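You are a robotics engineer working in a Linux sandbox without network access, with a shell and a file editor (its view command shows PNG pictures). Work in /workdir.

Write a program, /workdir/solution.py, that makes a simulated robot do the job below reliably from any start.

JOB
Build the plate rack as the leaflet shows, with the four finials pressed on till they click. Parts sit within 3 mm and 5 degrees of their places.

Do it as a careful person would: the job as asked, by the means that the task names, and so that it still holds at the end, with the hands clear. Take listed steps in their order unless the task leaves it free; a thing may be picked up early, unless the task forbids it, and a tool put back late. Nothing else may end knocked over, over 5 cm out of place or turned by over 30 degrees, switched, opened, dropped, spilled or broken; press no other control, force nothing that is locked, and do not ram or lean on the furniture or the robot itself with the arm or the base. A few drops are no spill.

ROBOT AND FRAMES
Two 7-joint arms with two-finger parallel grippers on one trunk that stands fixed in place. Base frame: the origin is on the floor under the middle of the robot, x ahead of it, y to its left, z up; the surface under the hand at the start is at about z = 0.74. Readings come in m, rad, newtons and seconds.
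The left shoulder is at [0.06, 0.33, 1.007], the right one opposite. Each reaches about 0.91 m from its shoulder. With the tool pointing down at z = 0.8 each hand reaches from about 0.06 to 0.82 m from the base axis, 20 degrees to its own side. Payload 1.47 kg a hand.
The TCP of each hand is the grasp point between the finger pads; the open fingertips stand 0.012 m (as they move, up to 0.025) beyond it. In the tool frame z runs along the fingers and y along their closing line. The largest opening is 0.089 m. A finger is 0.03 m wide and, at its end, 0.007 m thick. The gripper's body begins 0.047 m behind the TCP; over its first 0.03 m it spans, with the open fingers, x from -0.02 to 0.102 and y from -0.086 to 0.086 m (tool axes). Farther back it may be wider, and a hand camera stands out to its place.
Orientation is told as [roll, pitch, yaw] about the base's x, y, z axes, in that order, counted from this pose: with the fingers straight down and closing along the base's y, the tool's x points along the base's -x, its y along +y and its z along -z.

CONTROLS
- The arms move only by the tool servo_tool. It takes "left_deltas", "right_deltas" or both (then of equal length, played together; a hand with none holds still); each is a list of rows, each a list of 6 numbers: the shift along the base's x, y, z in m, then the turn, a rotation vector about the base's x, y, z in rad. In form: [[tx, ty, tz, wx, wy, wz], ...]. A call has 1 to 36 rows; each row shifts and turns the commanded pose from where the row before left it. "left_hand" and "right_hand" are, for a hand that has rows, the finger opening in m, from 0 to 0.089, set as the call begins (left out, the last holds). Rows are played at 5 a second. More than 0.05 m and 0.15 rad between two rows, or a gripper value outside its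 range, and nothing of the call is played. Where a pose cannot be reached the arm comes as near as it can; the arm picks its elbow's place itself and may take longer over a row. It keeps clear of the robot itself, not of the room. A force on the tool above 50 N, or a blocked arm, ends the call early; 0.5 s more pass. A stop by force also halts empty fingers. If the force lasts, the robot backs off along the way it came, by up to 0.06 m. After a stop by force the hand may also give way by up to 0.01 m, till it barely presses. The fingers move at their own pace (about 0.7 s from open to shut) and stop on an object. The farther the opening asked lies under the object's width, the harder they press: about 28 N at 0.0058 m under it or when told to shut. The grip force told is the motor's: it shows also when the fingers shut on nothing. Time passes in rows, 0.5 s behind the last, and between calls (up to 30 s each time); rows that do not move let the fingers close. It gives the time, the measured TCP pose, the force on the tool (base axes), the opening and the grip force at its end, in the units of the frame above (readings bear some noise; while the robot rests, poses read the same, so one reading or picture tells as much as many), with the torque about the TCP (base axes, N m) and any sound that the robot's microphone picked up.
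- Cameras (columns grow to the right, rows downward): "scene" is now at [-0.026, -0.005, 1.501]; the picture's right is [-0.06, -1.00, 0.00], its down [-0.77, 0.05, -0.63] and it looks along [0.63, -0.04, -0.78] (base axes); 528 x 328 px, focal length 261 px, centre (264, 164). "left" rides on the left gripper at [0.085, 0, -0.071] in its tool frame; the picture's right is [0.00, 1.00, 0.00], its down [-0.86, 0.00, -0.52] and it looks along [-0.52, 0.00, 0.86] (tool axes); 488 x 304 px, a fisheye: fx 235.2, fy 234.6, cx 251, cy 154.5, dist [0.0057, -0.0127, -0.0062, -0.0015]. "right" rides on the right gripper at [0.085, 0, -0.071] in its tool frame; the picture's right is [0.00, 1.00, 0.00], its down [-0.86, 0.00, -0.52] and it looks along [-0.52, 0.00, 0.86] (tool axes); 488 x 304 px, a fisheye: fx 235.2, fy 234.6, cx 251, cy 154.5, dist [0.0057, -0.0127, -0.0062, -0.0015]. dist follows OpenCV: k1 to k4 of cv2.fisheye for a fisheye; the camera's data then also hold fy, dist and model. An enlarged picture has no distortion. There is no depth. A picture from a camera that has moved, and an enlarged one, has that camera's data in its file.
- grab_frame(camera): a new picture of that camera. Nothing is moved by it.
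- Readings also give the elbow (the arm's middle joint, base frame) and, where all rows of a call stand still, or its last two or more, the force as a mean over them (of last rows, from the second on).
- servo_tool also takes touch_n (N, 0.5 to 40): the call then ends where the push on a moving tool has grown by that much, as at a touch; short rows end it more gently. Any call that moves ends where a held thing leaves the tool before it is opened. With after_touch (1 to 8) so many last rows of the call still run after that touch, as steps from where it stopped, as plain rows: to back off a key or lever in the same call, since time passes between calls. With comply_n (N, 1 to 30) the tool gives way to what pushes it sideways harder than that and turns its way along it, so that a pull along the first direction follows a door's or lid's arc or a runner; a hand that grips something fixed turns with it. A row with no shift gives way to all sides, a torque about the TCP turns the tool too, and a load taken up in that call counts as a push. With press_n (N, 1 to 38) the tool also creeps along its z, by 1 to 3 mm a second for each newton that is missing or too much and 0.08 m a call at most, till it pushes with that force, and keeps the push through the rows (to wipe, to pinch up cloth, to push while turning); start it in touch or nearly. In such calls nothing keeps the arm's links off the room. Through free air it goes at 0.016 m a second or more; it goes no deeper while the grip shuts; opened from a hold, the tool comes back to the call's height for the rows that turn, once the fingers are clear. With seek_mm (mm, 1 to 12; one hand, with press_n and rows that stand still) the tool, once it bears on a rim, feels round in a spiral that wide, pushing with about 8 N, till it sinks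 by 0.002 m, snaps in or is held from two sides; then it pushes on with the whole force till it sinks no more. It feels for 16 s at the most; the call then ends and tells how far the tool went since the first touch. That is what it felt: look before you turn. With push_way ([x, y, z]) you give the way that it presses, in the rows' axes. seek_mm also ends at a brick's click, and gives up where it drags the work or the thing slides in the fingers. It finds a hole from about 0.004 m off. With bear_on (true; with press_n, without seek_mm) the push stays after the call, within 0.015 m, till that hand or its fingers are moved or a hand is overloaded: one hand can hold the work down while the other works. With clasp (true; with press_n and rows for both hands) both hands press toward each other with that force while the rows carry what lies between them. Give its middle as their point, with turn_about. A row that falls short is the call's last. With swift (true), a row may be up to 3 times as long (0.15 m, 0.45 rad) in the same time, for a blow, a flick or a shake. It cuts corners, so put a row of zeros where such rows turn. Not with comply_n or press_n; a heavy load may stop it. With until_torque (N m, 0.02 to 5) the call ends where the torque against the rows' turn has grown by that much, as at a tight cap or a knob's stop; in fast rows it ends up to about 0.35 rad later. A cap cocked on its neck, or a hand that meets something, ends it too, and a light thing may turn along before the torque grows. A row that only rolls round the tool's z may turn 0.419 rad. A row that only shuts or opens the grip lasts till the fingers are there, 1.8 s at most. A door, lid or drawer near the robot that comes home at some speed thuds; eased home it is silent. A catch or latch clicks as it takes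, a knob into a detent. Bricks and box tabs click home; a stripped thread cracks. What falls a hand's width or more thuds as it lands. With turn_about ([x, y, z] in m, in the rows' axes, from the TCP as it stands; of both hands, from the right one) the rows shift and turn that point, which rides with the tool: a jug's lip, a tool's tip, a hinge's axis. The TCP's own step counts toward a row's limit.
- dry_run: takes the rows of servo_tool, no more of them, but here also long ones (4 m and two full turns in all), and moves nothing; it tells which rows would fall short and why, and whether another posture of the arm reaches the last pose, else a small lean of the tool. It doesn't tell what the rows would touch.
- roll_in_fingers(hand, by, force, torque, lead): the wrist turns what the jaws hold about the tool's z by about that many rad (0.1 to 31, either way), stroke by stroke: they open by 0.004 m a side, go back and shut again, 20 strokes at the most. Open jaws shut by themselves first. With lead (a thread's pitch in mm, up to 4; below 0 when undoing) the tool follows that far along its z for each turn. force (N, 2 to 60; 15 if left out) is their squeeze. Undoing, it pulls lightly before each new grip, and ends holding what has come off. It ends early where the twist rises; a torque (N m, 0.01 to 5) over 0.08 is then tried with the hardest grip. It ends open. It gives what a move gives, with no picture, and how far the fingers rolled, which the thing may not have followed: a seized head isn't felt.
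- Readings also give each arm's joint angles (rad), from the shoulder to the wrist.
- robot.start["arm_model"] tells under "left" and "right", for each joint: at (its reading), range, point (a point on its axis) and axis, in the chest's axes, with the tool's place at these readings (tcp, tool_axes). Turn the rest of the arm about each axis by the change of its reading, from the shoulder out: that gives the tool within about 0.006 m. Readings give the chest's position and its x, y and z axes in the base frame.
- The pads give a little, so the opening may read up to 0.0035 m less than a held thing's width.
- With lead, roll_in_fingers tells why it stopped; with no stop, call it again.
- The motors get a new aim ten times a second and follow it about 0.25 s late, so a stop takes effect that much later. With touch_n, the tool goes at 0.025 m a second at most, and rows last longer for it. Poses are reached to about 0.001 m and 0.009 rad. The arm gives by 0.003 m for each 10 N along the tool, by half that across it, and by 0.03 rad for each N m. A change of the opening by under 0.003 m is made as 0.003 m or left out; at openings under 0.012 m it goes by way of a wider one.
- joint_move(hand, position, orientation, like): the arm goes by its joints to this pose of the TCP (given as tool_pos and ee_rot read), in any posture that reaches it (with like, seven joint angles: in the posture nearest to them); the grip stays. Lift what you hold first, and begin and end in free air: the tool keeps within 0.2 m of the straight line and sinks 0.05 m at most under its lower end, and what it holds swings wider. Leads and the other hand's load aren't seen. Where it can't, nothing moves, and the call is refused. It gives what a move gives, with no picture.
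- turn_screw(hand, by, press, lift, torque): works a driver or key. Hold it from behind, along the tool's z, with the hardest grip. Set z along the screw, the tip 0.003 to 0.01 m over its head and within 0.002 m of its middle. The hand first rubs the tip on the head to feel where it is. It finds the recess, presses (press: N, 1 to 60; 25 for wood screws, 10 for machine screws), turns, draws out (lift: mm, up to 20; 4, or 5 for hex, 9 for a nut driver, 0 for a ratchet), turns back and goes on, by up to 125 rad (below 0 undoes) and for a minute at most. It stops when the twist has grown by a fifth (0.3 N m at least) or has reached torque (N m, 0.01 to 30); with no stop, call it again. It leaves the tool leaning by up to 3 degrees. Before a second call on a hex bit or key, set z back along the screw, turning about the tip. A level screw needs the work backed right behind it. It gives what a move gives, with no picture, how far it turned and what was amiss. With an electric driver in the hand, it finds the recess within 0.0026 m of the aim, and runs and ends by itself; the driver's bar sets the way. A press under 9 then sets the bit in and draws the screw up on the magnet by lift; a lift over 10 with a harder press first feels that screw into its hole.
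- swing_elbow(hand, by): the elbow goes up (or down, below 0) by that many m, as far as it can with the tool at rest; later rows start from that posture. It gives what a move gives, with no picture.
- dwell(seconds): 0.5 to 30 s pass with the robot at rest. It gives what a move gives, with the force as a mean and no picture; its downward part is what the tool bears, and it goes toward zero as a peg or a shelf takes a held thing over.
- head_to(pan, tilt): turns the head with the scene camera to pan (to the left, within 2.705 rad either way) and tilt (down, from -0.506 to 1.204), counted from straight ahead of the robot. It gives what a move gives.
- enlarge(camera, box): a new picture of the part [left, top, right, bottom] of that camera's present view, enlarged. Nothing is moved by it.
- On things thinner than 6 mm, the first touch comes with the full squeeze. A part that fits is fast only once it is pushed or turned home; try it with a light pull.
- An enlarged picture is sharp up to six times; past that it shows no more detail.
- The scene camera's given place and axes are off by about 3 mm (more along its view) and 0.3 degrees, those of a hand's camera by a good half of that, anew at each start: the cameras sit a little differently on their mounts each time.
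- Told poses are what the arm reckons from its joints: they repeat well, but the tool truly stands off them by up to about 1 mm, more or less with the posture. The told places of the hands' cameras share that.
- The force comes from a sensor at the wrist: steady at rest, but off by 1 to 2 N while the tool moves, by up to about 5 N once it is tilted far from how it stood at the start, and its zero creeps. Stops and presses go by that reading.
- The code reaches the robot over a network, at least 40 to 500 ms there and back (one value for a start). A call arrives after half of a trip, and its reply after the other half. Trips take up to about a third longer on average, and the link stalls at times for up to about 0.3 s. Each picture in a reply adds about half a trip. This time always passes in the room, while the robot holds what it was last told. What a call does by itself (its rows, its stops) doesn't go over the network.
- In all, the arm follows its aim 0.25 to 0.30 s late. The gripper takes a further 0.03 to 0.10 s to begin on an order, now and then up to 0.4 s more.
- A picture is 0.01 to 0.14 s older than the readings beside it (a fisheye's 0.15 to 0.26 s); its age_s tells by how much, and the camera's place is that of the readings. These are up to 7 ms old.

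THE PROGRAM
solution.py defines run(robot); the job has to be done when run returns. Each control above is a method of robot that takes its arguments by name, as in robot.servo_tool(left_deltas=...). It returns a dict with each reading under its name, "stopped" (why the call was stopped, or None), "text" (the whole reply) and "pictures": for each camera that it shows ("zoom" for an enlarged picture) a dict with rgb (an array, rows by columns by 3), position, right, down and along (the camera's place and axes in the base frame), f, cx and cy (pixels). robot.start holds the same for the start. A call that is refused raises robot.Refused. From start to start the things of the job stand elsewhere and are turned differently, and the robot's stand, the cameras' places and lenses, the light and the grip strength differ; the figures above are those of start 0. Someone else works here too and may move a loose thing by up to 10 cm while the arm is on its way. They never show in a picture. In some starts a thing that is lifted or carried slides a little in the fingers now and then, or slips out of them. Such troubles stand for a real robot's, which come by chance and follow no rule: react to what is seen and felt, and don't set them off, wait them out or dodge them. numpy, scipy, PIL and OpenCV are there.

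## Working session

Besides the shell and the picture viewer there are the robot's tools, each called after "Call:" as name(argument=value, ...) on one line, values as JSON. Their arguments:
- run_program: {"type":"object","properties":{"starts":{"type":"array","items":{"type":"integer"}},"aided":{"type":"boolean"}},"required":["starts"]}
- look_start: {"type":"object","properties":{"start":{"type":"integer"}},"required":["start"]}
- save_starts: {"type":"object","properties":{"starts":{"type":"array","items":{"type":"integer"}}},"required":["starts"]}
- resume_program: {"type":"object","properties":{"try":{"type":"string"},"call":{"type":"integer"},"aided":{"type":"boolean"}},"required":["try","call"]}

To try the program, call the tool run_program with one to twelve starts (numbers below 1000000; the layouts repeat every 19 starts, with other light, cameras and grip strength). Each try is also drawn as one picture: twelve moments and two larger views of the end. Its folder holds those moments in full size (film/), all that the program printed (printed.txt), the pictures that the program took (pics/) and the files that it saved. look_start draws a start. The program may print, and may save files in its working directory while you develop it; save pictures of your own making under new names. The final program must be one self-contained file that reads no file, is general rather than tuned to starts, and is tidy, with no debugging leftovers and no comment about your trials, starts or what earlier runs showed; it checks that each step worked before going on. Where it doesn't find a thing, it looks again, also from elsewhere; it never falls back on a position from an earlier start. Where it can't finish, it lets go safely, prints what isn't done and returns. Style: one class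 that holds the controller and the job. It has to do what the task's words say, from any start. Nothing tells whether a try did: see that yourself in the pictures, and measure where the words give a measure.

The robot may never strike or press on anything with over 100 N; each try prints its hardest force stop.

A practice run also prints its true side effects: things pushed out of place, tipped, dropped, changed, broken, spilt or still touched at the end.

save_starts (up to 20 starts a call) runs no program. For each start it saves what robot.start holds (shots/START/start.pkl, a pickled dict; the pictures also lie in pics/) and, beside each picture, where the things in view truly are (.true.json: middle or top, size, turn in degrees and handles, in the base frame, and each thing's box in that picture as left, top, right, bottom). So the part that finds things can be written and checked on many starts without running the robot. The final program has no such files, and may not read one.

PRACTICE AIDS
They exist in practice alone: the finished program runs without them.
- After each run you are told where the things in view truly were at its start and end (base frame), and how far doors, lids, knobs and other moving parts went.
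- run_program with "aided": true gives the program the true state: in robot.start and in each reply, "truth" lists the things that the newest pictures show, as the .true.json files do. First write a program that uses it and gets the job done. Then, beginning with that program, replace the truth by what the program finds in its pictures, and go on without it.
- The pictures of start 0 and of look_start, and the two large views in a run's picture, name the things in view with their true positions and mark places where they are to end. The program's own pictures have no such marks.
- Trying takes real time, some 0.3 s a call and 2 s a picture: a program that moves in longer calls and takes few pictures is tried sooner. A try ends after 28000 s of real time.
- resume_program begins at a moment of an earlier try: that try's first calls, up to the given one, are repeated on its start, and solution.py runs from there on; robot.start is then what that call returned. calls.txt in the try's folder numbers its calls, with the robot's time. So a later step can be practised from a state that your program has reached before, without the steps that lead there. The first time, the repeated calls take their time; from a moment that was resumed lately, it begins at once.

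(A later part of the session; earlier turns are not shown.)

```bash
cd /workdir && wc -l src/*.py && cat build.py && cat src/a_head.py
```

```text
  379 src/a_head.py
  175 src/b_ctrl.py
  187 src/c_fit.py
  249 src/d_find.py
  131 src/d_stray.py
  225 src/e_plan.py
  378 src/f_job.py
   95 src/z_dev.py
 1819 total
import sys
s=''.join(open(f'src/{n}.py').read() for n in ('a_head','b_ctrl','c_fit','d_find','d_stray','e_plan','f_job'))
if len(sys.argv)>1:
    s+="\n_TRACE='survey calibrate make_room choose_site slide_base pick set_down shift_aside free_spot align insert press add_part recover check_part tamp feed settle inspect scout erect verify'.split()\n"+open('src/z_dev.py').read()
    for f in sys.argv[2:]: s+=open(f).read()
open('solution.py','w').write(s)
compile(s,'solution.py','exec')
"""Builds the plate rack: posts, rails, dowels, cap strips and finials, in the leaflet's order.

The head camera finds the parts. Their outlines are then fitted in close pictures, before each
grasp, in the hand and against the rack. Every step is felt, checked, and repeated if it failed.
Lengths are in metres. A pose is a 4x4 matrix in the robot's base frame; a part's own frame has
its origin in the middle of its underside, z up and x along its length.
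"""
import itertools
from types import SimpleNamespace

import cv2
import numpy as np
from scipy.spatial.transform import Rotation

TABLE = 0.74
UP = np.array([0.0, 0.0, 1.0])
SIDE = {'left': 1, 'right': -1}
SHOULDER = {hand: np.array([0.06, 0.33 * side, 1.007]) for hand, side in SIDE.items()}
TOOL_AT_REST = np.diag([-1.0, 1.0, -1.0])

# Boards: length, width, thickness, then their holes and the holes' chamfer.
BORE = 0.0067
PITCHES = (-0.125, -0.075, -0.025, 0.025, 0.075, 0.125)
ROWS = (-0.05, 0.05)
BOARDS = {
    'base': ((0.29, 0.144, 0.022), list(itertools.product(PITCHES, ROWS)), 0.002),
    'rail': ((0.29, 0.028, 0.016), [(x, 0.0) for x in PITCHES], 0.0015),
    'strip': ((0.29, 0.028, 0.008), [(-0.125, 0.0), (0.125, 0.0)], 0.0015),
    'holder': ((0.19, 0.15, 0.026), [], 0.0),
    'batten': ((0.226, 0.016, 0.012), [], 0.0),
    'leaflet': ((0.44, 0.01, 0.31), [], 0.0),
}
# Turned parts: radius and height along the profile, from the foot up.
TURNED = {kind: np.array(profile) / 1000 for kind, profile in {
    'dowel': [(4.85, 0), (6.35, 1.5), (6.35, 113.5), (4.85, 115)],
    'post': [(4.85, 0), (6.35, 1.5), (6.35, 14), (12, 14), (12, 33), (9.35, 38), (11.2, 56.5),
             (9.35, 75), (12, 80), (12, 99), (6.35, 99), (6.35, 130.5), (4.85, 132)],
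    'finial': [(11.2, 0), (11.2, 10), (12.3, 14.5), (11.5, 21), (7.4, 27), (0.5, 30)],
}.items()}
# The same as stacks of cylinders (radius, from, to), for clearance and for what hides what.
STACKS = {
    'dowel': [(0.00635, 0.0, 0.115)],
    'post': [(0.00635, 0.0, 0.132), (0.012, 0.014, 0.033), (0.01, 0.033, 0.08),
             (0.012, 0.08, 0.099)],
    'finial': [(0.011, 0.0, 0.022), (0.0075, 0.022, 0.027)],
}
WIDTH = {'post': 0.0127, 'dowel': 0.0127, 'finial': 0.0246, 'rail': 0.028, 'strip': 0.028}

COLOUR = {'base': 'wood', 'post': 'wood', 'rail': 'wood', 'dowel': 'wood', 'strip': 'walnut',
          'finial': 'walnut', 'holder': 'orange', 'batten': 'orange', 'leaflet': 'paper'}
TOW_OPENING = 0.043

# Where each part belongs, in the base's frame, in the leaflet's order.
SLOTS = {
    'post': [(x, y, 0.008) for x in (-0.125, 0.125) for y in ROWS],
    'rail': [(0.0, y, 0.107) for y in ROWS],
    'dowel': [(x, y, 0.008) for x in PITCHES[1:-1] for y in ROWS],
    'strip': [(0.0, y, 0.123) for y in ROWS],
    'finial': [(x, y, 0.131) for x in (-0.125, 0.125) for y in ROWS],
}
# How far above its place a part first meets the rack.
ENTRY = {'post': 0.014, 'rail': 0.033, 'dowel': 0.115, 'strip': 0.017, 'finial': 0.009}
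# Where the pegs wait, in the holder's frame.
POCKETS = [(kind, (x, y, z)) for kind, y, z in
           (('dowel', -0.048, 0.006), ('dowel', 0.0, 0.006), ('post', 0.048, 0.012))
           for x in (0.069, 0.023, -0.023, -0.069)]

# How far a camera may sit from its told place (shift, turn): as mounted, and once measured.
MOUNT_DOUBT = {'scene': np.array([3, 3, 6, 5, 5, 5]) / 1000,
               'left': np.array([2, 2, 3, 3, 3, 3]) / 1000,
               'right': np.array([2, 2, 3, 3, 3, 3]) / 1000}
MOUNT_PLAY = {camera: np.array([0.6, 0.6, 0.6, 1, 1, 1]) / 1000 for camera in MOUNT_DOUBT}
FIXED = 1e-5

# The map of the table: rows along x, columns along y.
CELL = 0.002
MAP_X, MAP_Y = np.arange(0.15, 1.1, CELL), np.arange(-0.8, 0.8, CELL)


def turn(vector):
    """Rotation matrix of a rotation vector."""
    return Rotation.from_rotvec(vector).as_matrix()


def pose(position=(0, 0, 0), rotation=None):
    matrix = np.eye(4)
    matrix[:3, 3] = position
    if rotation is not None:
        matrix[:3, :3] = rotation
    return matrix


def squared(frame):
    """The pose with rounding errors taken out of its axes."""
    return pose(frame[:3, 3], Rotation.from_matrix(frame[:3, :3]).as_matrix())


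def upright(position, yaw=0.0):
    return pose(position, turn(yaw * UP))


def inverse(frame):
    return np.linalg.inv(frame)


def apply(frame, points):
    return np.asarray(points) @ frame[:3, :3].T + frame[:3, 3]


def twist(step):
    """The pose given by six numbers: a shift and a rotation vector."""
    return pose(step[:3], turn(step[3:]))


def untwist(frame):
    return np.r_[frame[:3, 3], Rotation.from_matrix(frame[:3, :3]).as_rotvec()]


def yaw_of(frame):
    return np.arctan2(frame[1, 0], frame[0, 0])


def lean_of(frame):
    return np.arccos(np.clip(frame[2, 2], -1, 1))


def wrap(angle, period=2 * np.pi):
    return (angle + period / 2) % period - period / 2


def length(vectors):
    return np.linalg.norm(vectors, axis=-1)


def spread(start, stop, step):
    """Evenly spaced values about a step apart, half a step in from both ends."""
    count = max(1, round(abs(stop - start) / step))
    return start + (stop - start) * (np.arange(count) + 0.5) / count


def raised(frame, height):
    return pose(height * UP) @ frame


def thing_at(kind, frame, state='loose'):
    return SimpleNamespace(kind=kind, pose=frame, state=state)


def tool_axes(heading, tilt=0.0):
    """Fingers down and leaning by tilt toward the heading, on whose side the camera rides."""
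    return turn(heading * UP) @ turn([0, -tilt, 0]) @ np.diag([1.0, -1.0, -1.0])


def heading_of(tool):
    return np.arctan2(tool[0, 1], -tool[1, 1])


def between(start, goal, pace):
    """Tool poses from start to goal, turning the way that keeps the wrist within its range."""
    headings = heading_of(start), heading_of(goal)
    first, last = (turn(-h * UP) @ end[:3, :3] for h, end in zip(headings, (start, goal)))
    tilt = Rotation.from_matrix(last @ first.T).as_rotvec()
    swing, shift = headings[1] - headings[0], goal[:3, 3] - start[:3, 3]
    count = int(np.ceil(max(length(shift) / pace, (abs(swing) + length(tilt)) / 0.13, 1)))
    return [pose(start[:3, 3] + share * shift,
                 turn((headings[0] + share * swing) * UP) @ turn(share * tilt) @ first)
            for share in np.arange(1, count + 1) / count]


def fingertip(opening):
    """How far the fingertips stand beyond the grasp point."""
    return np.interp(opening, (0, 0.013, 0.028, 0.04, 0.06, 0.089),
                     (0.0243, 0.0252, 0.0252, 0.0243, 0.0212, 0.0122))


def hand_solids(tool, opening):
    """The two fingertips, the two fingers behind them, then the gripper's body and camera."""
    tip, gap = fingertip(opening), opening / 2
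    spans = [((-0.015, 0.015), (s * gap, s * (gap + 0.007)), (tip - 0.027, tip)) for s in (1, -1)]
    spans += [((-0.016, 0.016), (s * gap, s * (gap + 0.02)), (-0.047, tip - 0.027)) for s in (1, -1)]
    side = max(0.06, gap + 0.042)
    spans += [((-0.02, 0.02), (-side, side), (-0.077, -0.04)),
              ((0.02, 0.102), (-0.03, 0.03), (-0.1, -0.047)),
              ((-0.042, 0.045), (-0.06, 0.06), (-0.25, -0.077))]
    return [(tool @ pose(np.mean(span, 1)), np.ptp(span, axis=1) / 2, False) for span in spans]


def stretch(hand, tool):
    """How far the wrist is from the shoulder; the arm is straight at 0.649."""
    axis = tool[:3, 2]
    arm = tool[:3, 3] - 0.247 * axis - SHOULDER[hand]
    return np.hypot(arm @ axis, length(arm - (arm @ axis) * axis) - 0.076)


def bearing(hand, frame):
    away = frame[:3, 3] - SHOULDER[hand]
    return np.arctan2(away[1], away[0])


def reachable(hand, tool):
    return (0.2 < stretch(hand, tool) < 0.636 and abs(heading_of(tool) - bearing(hand, tool)) < 2.0
            and abs(heading_of(tool)) < 2.6 and tool[2, 2] < -0.1)


def grips(kind):
    """Ways to hold a part: the tool's pose in the part's frame, and how unhandy that is."""
    def hold(tilt, point, across=0.0):
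        axes = tool_axes(0, tilt)
        return pose(point - axes @ (across, 0, fingertip(WIDTH[kind])), axes)

    if kind in BOARDS:
        levels = {'rail': ((0.003, 0),), 'strip': ((-0.002, 0), (0.001, 0.15))}[kind]
        return [(hold(tilt, (along, 0, level + 0.012 * np.sin(tilt))),
                 cost + 1.5 * tilt + 3 * abs(along + 0.03) + 6 * max(abs(along) - 0.06, 0))
                for tilt in (0, 0.25, 0.45) for along in np.arange(-0.09, 0.081, 0.015)
                for level, cost in levels]
    if kind == 'finial':
        return [(hold(tilt, (0.007 * np.sin(tilt), 0, 0.0145 - 0.007 * np.cos(tilt)), -0.007 * tilt),
                 tilt) for tilt in (0, 0.2, 0.4, 0.6, 0.8)]
    level, across = {'post': (0.111, -0.005), 'dowel': (0.106, -0.007)}[kind]
    return [(hold(tilt, (0, 0, level), across), abs(tilt - 0.35)) for tilt in (0.35, 0.5, 0.65, 0.2)]


def skin(solid, step):
    """Points all over a solid's surface."""
    frame, half, is_round = solid
    axes = [np.linspace(-h, h, 2 + int(2 * h / step)) for h in half]
    if is_round:
        return apply(frame, [(half[0] * np.cos(a), half[0] * np.sin(a), z)
                             for a in np.arange(8) * np.pi / 4 for z in axes[2]])
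    grid = np.stack(np.meshgrid(*axes), -1).reshape(-1, 3)
    return apply(frame, grid[(abs(grid) > half - 1e-9).any(1)])


def solids(kind, frame):
    """A part as boxes and cylinders: (pose of the middle, half sizes, is it round)."""
    if kind in BOARDS:
        half = np.array(BOARDS[kind][0]) / 2
        return [(frame @ pose(half * UP), half, False)]
    return [(frame @ pose((low + high) / 2 * UP), np.array([r, r, (high - low) / 2]), True)
            for r, low, high in STACKS[kind]]


def middle_of(kind):
    """The middle of a part, in its own frame."""
    return UP * (BOARDS[kind][0][2] if kind in BOARDS else TURNED[kind][-1, 1]) / 2


def flip_of(kind):
    """Turns a part upside down about its middle."""
    return pose(2 * middle_of(kind), turn([np.pi, 0, 0]))


def corners(solid):
    frame, half, is_round = solid
    if is_round:
        ring = [(np.cos(a), np.sin(a)) for a in np.arange(8) * np.pi / 4]
    else:
        ring = [(1, 1), (1, -1), (-1, -1), (-1, 1)]
    return apply(frame, half * [(x, y, z) for x, y in ring for z in (-1, 1)])


def distance(points, solid):
    """Signed distance of points from a solid."""
    frame, half, is_round = solid
    local = (points - frame[:3, 3]) @ frame[:3, :3]
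    over = abs(local) - half
    if is_round:
        over = np.stack([length(local[..., :2]) - half[0], over[..., 2]], -1)
    return length(np.maximum(over, 0)) + np.minimum(over.max(-1), 0)


def crossing(points, eye, solid, grow=0.0):
    """The share of the way from each point to the eye at which it leaves a solid, or zero."""
    frame, half, is_round = solid
    half = half + grow
    start = (points - frame[:3, 3]) @ frame[:3, :3]
    ray = (eye - points) @ frame[:3, :3] + 1e-12
    ends = np.stack([(-half - start) / ray, (half - start) / ray])
    enter, leave = ends.min(0).max(-1), ends.max(0).min(-1)
    if is_round:
        square = (ray[..., :2] ** 2).sum(-1)
        middle = -(start[..., :2] * ray[..., :2]).sum(-1) / square
        chord = middle ** 2 - ((start[..., :2] ** 2).sum(-1) - half[0] ** 2) / square
        chord = np.sign(chord) * np.sqrt(abs(chord))
        enter, leave = np.maximum(enter, middle - chord), np.minimum(leave, middle + chord)
    return leave * ((leave > enter) & (enter < 1) & (leave > 0))


def hidden(points, eye, solid, grow):
    """Which points the solid, grown by that much, hides from the eye."""
    return crossing(points, eye, solid, grow) * length(eye - points) > 3 * max(grow, 0)


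def turned_outline(profile, eye, step):
    """Points and tangents of the silhouette of a profile turned about z."""
    run = np.diff(np.r_[[(0, profile[0, 1])], profile, [(0, profile[-1, 1])]], axis=0)
    off_axis, bearing = length(eye[:2]), np.arctan2(eye[1], eye[0])
    points, tangents = [], []
    for k, (r, z) in enumerate(profile):
        angle = spread(0, 2 * np.pi, step / r)
        facing = [rise * (off_axis * np.cos(angle - bearing) - r) - out * (eye[2] - z) > 0
                  for out, rise in run[k:k + 2]]
        convex = run[k, 0] * run[k + 1, 1] > run[k, 1] * run[k + 1, 0]
        for a in angle[(facing[0] != facing[1]) & convex]:
            points.append((r * np.cos(a), r * np.sin(a), z))
            tangents.append((-np.sin(a), np.cos(a), 0))
        out, rise = run[k + 1]
        if rise > step and abs(r + out / rise * (eye[2] - z)) < off_axis:
            limb = np.arccos((r + out / rise * (eye[2] - z)) / off_axis)
            for a in (bearing - limb, bearing + limb):
                radial = np.array([np.cos(a), np.sin(a), 0])
                for share in spread(0, 1, step / rise):
                    points.append((r + share * out) * radial + (z + share * rise) * UP)
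                    tangents.append((out * radial + rise * UP) / np.hypot(out, rise))
    return points, tangents


def board_outline(kind, eye, step):
    """Points and tangents of a board's visible edges and of the rims of its holes."""
    size, holes, chamfer = BOARDS[kind]
    half = np.array(size) / 2
    from_middle = eye - half * UP
    points, tangents = [], []
    for axis, signs in itertools.product(range(3), itertools.product((-1, 1), repeat=2)):
        across = [k for k in range(3) if k != axis]
        if (from_middle[across] * signs > half[across]).any():
            for along in spread(-half[axis], half[axis], 2 * step):
                points.append(np.insert(half[across] * signs, axis, along) + half * UP)
                tangents.append(np.eye(3)[axis])
    face = np.sign(from_middle[2])
    for hole, a in itertools.product(holes, spread(0, 2 * np.pi, min(step / BORE, 0.5))):
        radial = np.array([np.cos(a), np.sin(a), 0])
        sight = from_middle - (*hole, face * half[2])
        if sight @ radial < face * sight[2]:
            rim = BORE * radial + face * (half[2] - chamfer) * UP
        else:
            rim = (BORE + chamfer) * radial + face * half[2] * UP
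        points.append(rim + (*hole, half[2]))
        tangents.append((-radial[1], radial[0], 0))
    return points, tangents


def outline(kind, frame, eye, step):
    """Where a part at that pose shows edges to the eye: points and tangents."""
    eye = apply(inverse(frame), eye)
    if kind in BOARDS:
        points, tangents = board_outline(kind, eye, step)
    else:
        points, tangents = turned_outline(TURNED[kind], eye, step)
    return (apply(frame, np.reshape(points, (-1, 3))),
            np.reshape(tangents, (-1, 3)) @ frame[:3, :3].T)


def project(view, points):
    """Pixels of points in an undistorted picture, and their depths."""
    local = (points - view.pose[:3, 3]) @ view.pose[:3, :3]
    depth = np.maximum(local[..., 2], 1e-3)
    return view.f * local[..., :2] / depth[..., None] + view.centre, depth


def pixel_motion(view, points, frame):
    """How the points' pixels move with a small twist of a frame that carries them: N x 2 x 6."""
    local = (points - view.pose[:3, 3]) @ view.pose[:3, :3]
    axes = view.pose[:3, :3].T
    slope = axes[:2] - local[:, :2, None] / local[:, 2, None, None] * axes[2]
    slope = slope @ frame[:3, :3] * (view.f / local[:, 2, None, None])
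    lever = apply(inverse(frame), points)
    return np.concatenate([slope, np.cross(lever[:, None], slope)], 2)


def sample(image, pixels):
    pixels = pixels.astype(np.float32)
    return cv2.remap(image, pixels[..., 0], pixels[..., 1], cv2.INTER_LINEAR,
                     borderMode=cv2.BORDER_REPLICATE)


def blur(image, sigma):
    return cv2.GaussianBlur(image, (0, 0), sigma)
```

```bash
cd /workdir && cat src/b_ctrl.py src/c_fit.py
```

```text
class RackBuilder:
    """Drives both arms and the cameras, keeps a model of the table, and does the job."""

    def __init__(self, robot):
        self.robot = robot
        self.now = dict(robot.start)
        self.lens = dict(robot.start['pictures'])
        self.aim = {hand: self.tool(hand) for hand in SIDE}
        self.eye = {hand: inverse(self.tool(hand)) @ self.told_pose(self.lens[hand]) for hand in SIDE}
        self.mount = {camera: np.zeros(6) for camera in MOUNT_DOUBT}
        self.palette = {}
        self.random = np.random.default_rng(0)
        self.table = TABLE
        self.table_edge = 0.0
        self.bare = None
        self.skins = {}
        self.site = None
        self.things = []
        self.base = None
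        self.held = None
        self.clicked = False
        self.working = None

    # ------------------------------------------------------------------ moving

    def call(self, control, **arguments):
        reply = getattr(self.robot, control)(**arguments)
        self.now.update(reply)
        self.clicked |= any(sound in reply['text'] for sound in ('snap', 'click'))
        return reply

    def tool(self, hand):
        """The measured pose of a hand's grasp point."""
        axes = Rotation.from_euler('xyz', self.now[hand + '_ee_rot']).as_matrix() @ TOOL_AT_REST
        return pose(self.now[hand + '_tool_pos'], axes)

    def opening(self, hand):
        return self.now[hand + '_opening']

    def force(self, hand):
        return np.array(self.now[hand + '_ft_force'])

    def move(self, hand, *legs, grip=None, rest=0, **options):
        """Plays legs of (goal, step length). Returns why it stopped early, if it did."""
        path = [self.aim[hand]]
        for goal, pace in legs:
            path += between(path[-1], goal, pace)
        path += [path[-1]] * rest
        if grip is not None:
            options[hand + '_hand'] = float(grip)
        for first in range(0, len(path) - 1, 36):
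            poses = path[first:first + 37]
            rows = [[*(b[:3, 3] - a[:3, 3]), *untwist(pose((0, 0, 0), b[:3, :3] @ a[:3, :3].T))[3:]]
                    for a, b in zip(poses, poses[1:])]
            reply = self.call('servo_tool', **{hand + '_deltas': np.array(rows).tolist()}, **options)
            self.aim[hand] = poses[-1].copy()
            if reply['stopped']:
                self.stop_on(hand, poses)
            self.carry(hand)
            if reply['stopped']:
                return reply['stopped']
        return None

    def stop_on(self, hand, poses):
        """Takes the place where the tool was stopped on its way as the commanded pose."""
        tool = self.tool(hand)
        way = [step for a, b in zip(poses, poses[1:]) for step in between(a, b, 0.0003)]
        nearest = min(way, key=lambda step: length(untwist(inverse(tool) @ step) * (1, 1, 1, .1, .1, .1)))
        self.aim[hand] = nearest if length(nearest[:3, 3] - tool[:3, 3]) < 0.003 else tool

    def carry(self, hand):
        """Keeps a held part with its hand in the model, and notices when it is gone."""
        if self.held is None or self.held.hand != hand:
            return
        self.held.pose = self.tool(hand) @ self.held.grip
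        if self.opening(hand) < WIDTH[self.held.kind] - 0.006 or 'left the tool' in str(self.now['stopped']):
            part, self.held = self.held, None
            self.forget(part)
            raise RuntimeError(f'a {part.kind} slipped out of the fingers')

    def glide(self, hand, *goals, pace=0.04, grip=None):
        """Moves through free air, comes to rest, and checks that the tool got there."""
        for _ in range(3):
            stopped = self.move(hand, *[(goal, pace) for goal in goals], grip=grip, rest=2)
            if stopped and 'left the tool' not in stopped:
                raise RuntimeError(f'the {hand} arm was stopped: {stopped}')
            miss = untwist(inverse(goals[-1]) @ self.tool(hand))
            if length(miss[:3]) < 0.0016 and length(miss[3:]) < 0.015:
                return
            if not stopped:
                goals = goals[-1:]
            self.aim[hand] = self.tool(hand)
        raise RuntimeError(f'the {hand} hand did not reach its place')

    def feel(self, hand, *legs, force=4.0):
        """Moves until the tool is pushed back with that force. Returns the way still to go."""
        self.move(hand, *legs, touch_n=force)
        return length(legs[-1][0][:3, 3] - self.tool(hand)[:3, 3])

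    def set_grip(self, hand, opening):
        self.move(hand, grip=opening, rest=1)
        if opening > 0 and abs(self.opening(hand) - opening) > 0.003:
            self.move(hand, rest=3)

    def let_go(self, hand, opening):
        part, self.held = self.held, None
        part.state = 'loose'
        self.set_grip(hand, opening)

    @staticmethod
    def rest_pose(hand):
        return pose((0.25, 0.56 * SIDE[hand], 1.05), tool_axes(0.5 * SIDE[hand]))

    def unfold(self):
        """Brings both arms to the sides, elbows up and cameras outward, and looks at the table."""
        for hand in ('right', 'left'):
            rest = self.rest_pose(hand)
            angles = Rotation.from_matrix(rest[:3, :3] @ TOOL_AT_REST).as_euler('xyz')
            self.call('joint_move', hand=hand, position=rest[:3, 3].tolist(),
                      orientation=angles.tolist(), like=[-0.9, -0.6, 0.0, 2.35, 0.0, 1.4, -0.4])
            self.aim[hand] = self.tool(hand)
        self.call('head_to', pan=0.0, tilt=0.87)
        self.call('dwell', seconds=0.5)

    def use(self, hand):
        """Gives the table to one hand (or to none): the other one goes to its side."""
        if self.working not in (None, hand):
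            self.travel(self.working, self.rest_pose(self.working))
        self.working = hand

    # ------------------------------------------------------------------ taking pictures

    @staticmethod
    def told_pose(picture):
        axes = np.array([picture['right'], picture['down'], picture['along']], float).T
        return squared(pose(picture['position'], axes))

    def hand_screens(self, camera):
        """The parts of the robot that can stand in a camera's way."""
        screens = []
        for hand in SIDE:
            tool = self.tool(hand)
            own = hand_solids(tool, self.opening(hand))
            wrist, elbow = apply(tool, (0, 0, -0.23)), np.array(self.now[hand + '_elbow'])
            axes = Rotation.align_vectors([elbow - wrist], [UP])[0].as_matrix()
            forearm = (pose((wrist + elbow) / 2, axes),
                       np.array([0.08, 0.08, length(elbow - wrist) / 2 + 0.05]), True)
            knuckles = [(tool @ pose((0, s * (0.025 + self.opening(hand) / 2), -0.035)),
                         np.array([0.02, 0.022, 0.025]), False) for s in (1, -1)]
            screens += knuckles + (own[:5] if camera == hand else own + [forearm])
        return screens

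    def look(self, camera, points):
        """An enlarged picture that takes in these points."""
        lens = self.lens[camera]
        size = np.array(lens['rgb'].shape[1::-1])
        eye = self.tool(camera) @ self.eye[camera] if camera in SIDE else self.told_pose(lens)
        local = apply(inverse(eye), points)
        off_axis = length(local[:, :2]) + 1e-9
        if camera in SIDE:
            scale, shape = np.arctan2(off_axis, local[:, 2]) / off_axis, np.ones(2)
        else:
            scale, shape = 1 / local[:, 2], size / size[1]
        pixels = np.clip(lens['f'] * local[:, :2] * scale[:, None] + (lens['cx'], lens['cy']), 0, size)
        half = shape * np.clip((np.ptp(pixels, axis=0) / shape).max() / 2 + 5, 32, size[1] / 2)
        middle = np.clip((pixels.min(0) + pixels.max(0)) / 2, half, size - half)
        box = np.round(np.r_[middle - half, middle + half]).astype(int).tolist()
        return self.view_of(camera, self.robot.enlarge(camera=camera, box=box)['pictures']['zoom'])

    def look_at(self, camera, things, margin=0.01):
        points = np.concatenate([corners((frame, half + margin, is_round)) for thing in things
                                 for frame, half, is_round in solids(thing.kind, thing.pose)])
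        return self.look(camera, points)

    # ------------------------------------------------------------------ fitting outlines

    def view_of(self, camera, picture):
        """An enlarged picture with its camera's corrected pose, and the hands as they stood."""
        told = self.told_pose(picture)
        return SimpleNamespace(
            camera=camera, told=told, pose=told @ twist(self.mount[camera]), f=picture['f'],
            centre=np.array([picture['cx'], picture['cy']]) - 0.5, maps={},
            rgb=blur(np.asarray(picture['rgb'], np.float32), 0.7), screens=self.hand_screens(camera))

    def edge_points(self, view, things):
        """The things' outline points that the view shows, with their normals in the picture."""
        eye = view.pose[:3, 3]
        points, tangents, owners = [], [], []
        for k, thing in enumerate(things):
            step = np.clip(5 * length(thing.pose[:3, 3] - eye) / view.f, 0.0012, 0.004)
            where, along = outline(thing.kind, thing.pose, eye, step)
            points.append(where)
            tangents.append(along)
            owners.append(np.full(len(where), k))
        points, tangents, owners = map(np.concatenate, (points, tangents, owners))
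        pixels, depth = project(view, points)
        along = project(view, points + 1e-4 * tangents)[0] - pixels
        keep = ((pixels > 6) & (pixels < np.array(view.rgb.shape[1::-1]) - 7)).all(1)
        keep &= (depth > 0.03) & (length(along) * depth / view.f > 2e-5)
        for solid in view.screens:
            keep[keep] = ~hidden(points[keep], eye, solid, 0.0005)
        for other in self.things:
            own = np.array([other is thing for thing in things])[owners]
            for solid in solids(other.kind, other.pose):
                for among, grow in ((keep & ~own, 0.0004), (keep & own, -0.0007)):
                    if among.any() and (grow > 0 or solid[2]):
                        keep[among] = ~hidden(points[among], eye, solid, grow)
        along = along[keep] / length(along[keep])[:, None]
        return SimpleNamespace(points=points[keep], pixels=pixels[keep],
                               normals=along[:, ::-1] * (1, -1),
                               unit=np.maximum(0.8, 0.00025 * view.f / depth[keep]))

    @staticmethod
    def edge_maps(view, reach):
        """For twelve directions, how much of an edge lies within that many pixels."""
        if 0 not in view.maps:
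            level = blur(view.rgb.mean(2), 4)[..., None] + 25
            gx = cv2.Sobel(view.rgb, -1, 1, 0) / (8 * level)
            gy = cv2.Sobel(view.rgb, -1, 0, 1) / (8 * level)
            xx, xy, yy = (blur((a * b).mean(2), 1.2) for a, b in ((gx, gx), (gx, gy), (gy, gy)))
            across = [np.sqrt(abs(xx * c * c + 2 * xy * c * s + yy * s * s))
                      for c, s in ((np.cos(a), np.sin(a)) for a in np.arange(12) * np.pi / 12)]
            excess = [np.maximum(across[k] - 1.5 * across[k - 6], 0) for k in range(12)]
            view.maps[0] = np.array([e / (e + 0.012) for e in excess], np.float32)
        if reach not in view.maps:
            disc = cv2.getStructuringElement(cv2.MORPH_ELLIPSE, (reach | 1, reach | 1))
            view.maps[reach] = np.array([blur(cv2.dilate(m, disc), reach / 2)
                                         for m in view.maps[0]])
        return view.maps[reach]

    def search(self, views, group):
        """Moves a group to the pose within its doubt that puts its outline on the most edges."""
        sigma = np.r_[group.sigma, np.zeros(2 * len(views))]
        seen = []
        for k, view in enumerate(views):
            edge = self.edge_points(view, group.things)
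            if len(edge.points) >= 8:
                few = slice(None, None, 1 + len(edge.points) // 250)
                motion = np.zeros((len(edge.points[few]), 2, len(sigma)))
                motion[..., :6] = pixel_motion(view, edge.points[few], group.frame)
                motion[..., 6 + 2 * k:8 + 2 * k] = np.eye(2)
                sigma[6 + 2 * k:8 + 2 * k] = (len(views) > 1) * 2 * np.median(edge.unit)
                angle = np.arctan2(edge.normals[few, 1], edge.normals[few, 0])
                seen.append((view, edge.pixels[few], motion,
                             np.round(angle * 12 / np.pi).astype(int) % 12))
        if not seen:
            return
        best, width = np.zeros((1, len(sigma))), 1.0
        for count in (3000, 1200, 1000, 800, 600, 600):
            tries = best[self.random.integers(len(best), size=count)]
            tries = np.r_[best, tries + width * self.random.normal(size=tries.shape)]
            score = -0.004 * (tries ** 2).sum(1)
            for view, pixels, motion, direction in seen:
                scatter = 0.3 * width * np.sqrt(((motion * sigma) ** 2).sum((1, 2)).mean())
                maps = self.edge_maps(view, int(2 ** np.clip(np.round(np.log2(scatter)), 0, 4)))
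                x, y = np.moveaxis(pixels[..., None] + motion @ (tries * sigma).T + 0.5, 1, 0)
                x = np.clip(x, 0, maps.shape[2] - 1).astype(int)
                y = np.clip(y, 0, maps.shape[1] - 1).astype(int)
                score += maps[direction[:, None], y, x].mean(0) / len(seen)
            best, width = tries[np.argsort(-score)[:30]], width * 0.45
        self.shift_group(group, best[0, :6] * group.sigma)

    def match(self, view, group, window):
        """Pairs the group's outline points with the nearest clear edges of the picture."""
        edge = self.edge_points(view, group.things)
        if len(edge.points) < 8:
            return None
        steps = np.arange(-2 * window - 2, 2 * window + 3) / 2
        across = edge.normals * edge.unit[:, None]
        line = edge.pixels[:, None] + steps[:, None] * across[:, None]
        colour = np.mean([sample(view.rgb, line + side * edge.normals[:, None, ::-1] * (1, -1))
                          for side in (-1.5, 0, 1.5)], 0)
        change = length(colour[:, 2:] - colour[:, :-2]) / (colour.mean((1, 2))[:, None] + 25)
        before, at, after = change[:, :-2], change[:, 1:-1], change[:, 2:]
        merit = at / (at + 0.15) * ((at >= before) & (at > after))
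        pick = (np.arange(len(at)), (merit / (1 + (steps[2:-2] / window) ** 2)).argmax(1))
        bend = np.minimum(before[pick] - 2 * at[pick] + after[pick], -1e-6)
        offset = steps[2:-2][pick[1]] + np.clip((before[pick] - after[pick]) / bend / 4, -0.3, 0.3)
        return SimpleNamespace(
            view=view, group=group, local=apply(inverse(group.frame), edge.points),
            target=edge.pixels + offset[:, None] * across, normals=edge.normals / edge.unit[:, None],
            trust=np.clip(merit[pick] * 5 - 0.4, 0, 1), miss=offset)

    @staticmethod
    def group(things, sigma, frame=None):
        """Things that move as one, with the doubt about each of the six motions of a frame."""
        frame = things[0].pose.copy() if frame is None else frame
        return SimpleNamespace(things=things, frame=frame, start=frame, sigma=np.array(sigma),
                               quality=0.0, count=0)

    @staticmethod
    def shift_group(group, step):
        moved = group.frame @ twist(step)
        for thing in group.things:
            thing.pose = squared(moved @ inverse(group.frame) @ thing.pose)
        group.frame = moved

    def adjust(self, matches, groups, mounts, doubt, tolerance):
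        """One robust least-squares step for the groups' poses and the cameras' mounts."""
        cameras = list(mounts)
        sigma = np.concatenate([g.sigma for g in groups] + [doubt[c] for c in cameras])
        off = np.concatenate([untwist(inverse(g.start) @ g.frame) for g in groups]
                             + [mounts[c] - self.mount[c] for c in cameras])
        normal, pull = np.diag(sigma ** -2.0), -off / sigma ** 2
        for m in matches:
            points = apply(m.group.frame, m.local)
            m.miss = ((m.target - project(m.view, points)[0]) * m.normals).sum(1)
            slope = np.zeros((len(points), len(sigma) // 6, 6))
            own = [g is m.group for g in groups].index(True)
            for column, frame, sign in ((own, m.group.frame, 1),
                                        (len(groups) + cameras.index(m.view.camera), m.view.pose, -1)):
                slope[:, column] = sign * np.einsum('ni,nij->nj', m.normals,
                                                    pixel_motion(m.view, points, frame))
            slope = slope.reshape(len(points), -1)
            weight = m.trust / (1 + (m.miss / tolerance) ** 2) ** 2 * min(1, 100 / len(points))
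            normal += slope.T @ (weight[:, None] * slope)
            pull += slope.T @ (weight * m.miss)
        steps = np.linalg.solve(normal, pull).reshape(-1, 6)
        for group, step in zip(groups, steps):
            self.shift_group(group, step)
        for camera, step in zip(cameras, steps[len(groups):]):
            mounts[camera] = mounts[camera] + step
        for m in matches:
            m.view.pose = m.view.told @ twist(mounts[m.view.camera])

    def fit(self, views, groups, search=True):
        """Fits groups of things to the views; each group's quality is the share of it found."""
        mounts = {view.camera: self.mount[view.camera] for view in views}
        for view in views:
            view.pose = view.told @ twist(mounts[view.camera])
        for group in groups if search else ():
            self.search(views, group)
        matches = []
        for window in (6, 4, 3, 2):
            matches = [self.match(view, group, window) for view in views for group in groups]
            matches = [m for m in matches if m]
            for tolerance in (window, window / 2, window / 2):
                self.adjust(matches, groups, mounts, MOUNT_PLAY, tolerance)
        for group in groups:
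            group.quality, group.count = self.agreement([m for m in matches if m.group is group])
            if group.things[0].kind in ('base', 'rail') and self.is_off_by_a_hole(views, group):
                group.quality = 0.0
        return matches

    @staticmethod
    def agreement(matches):
        """The share of the outline points that lie on an edge, and how many points there are."""
        found = [m.trust * (abs(m.miss) < 1.2) for m in matches if m]
        count = sum(map(len, found))
        return sum(map(sum, found)) / max(count, 20), count

    def is_off_by_a_hole(self, views, group):
        """Whether a drilled board would fit better one hole farther along."""
        along = group.frame[:3, :3].T @ group.things[0].pose[:3, 0] * (PITCHES[1] - PITCHES[0])
        rivals = []
        for step in (np.r_[along, 0, 0, 0], np.r_[-along, 0, 0, 0]):
            self.shift_group(group, step)
            rivals.append(self.agreement([self.match(view, group, 2) for view in views])[0])
            self.shift_group(group, -step)
        return max(rivals) > group.quality
```

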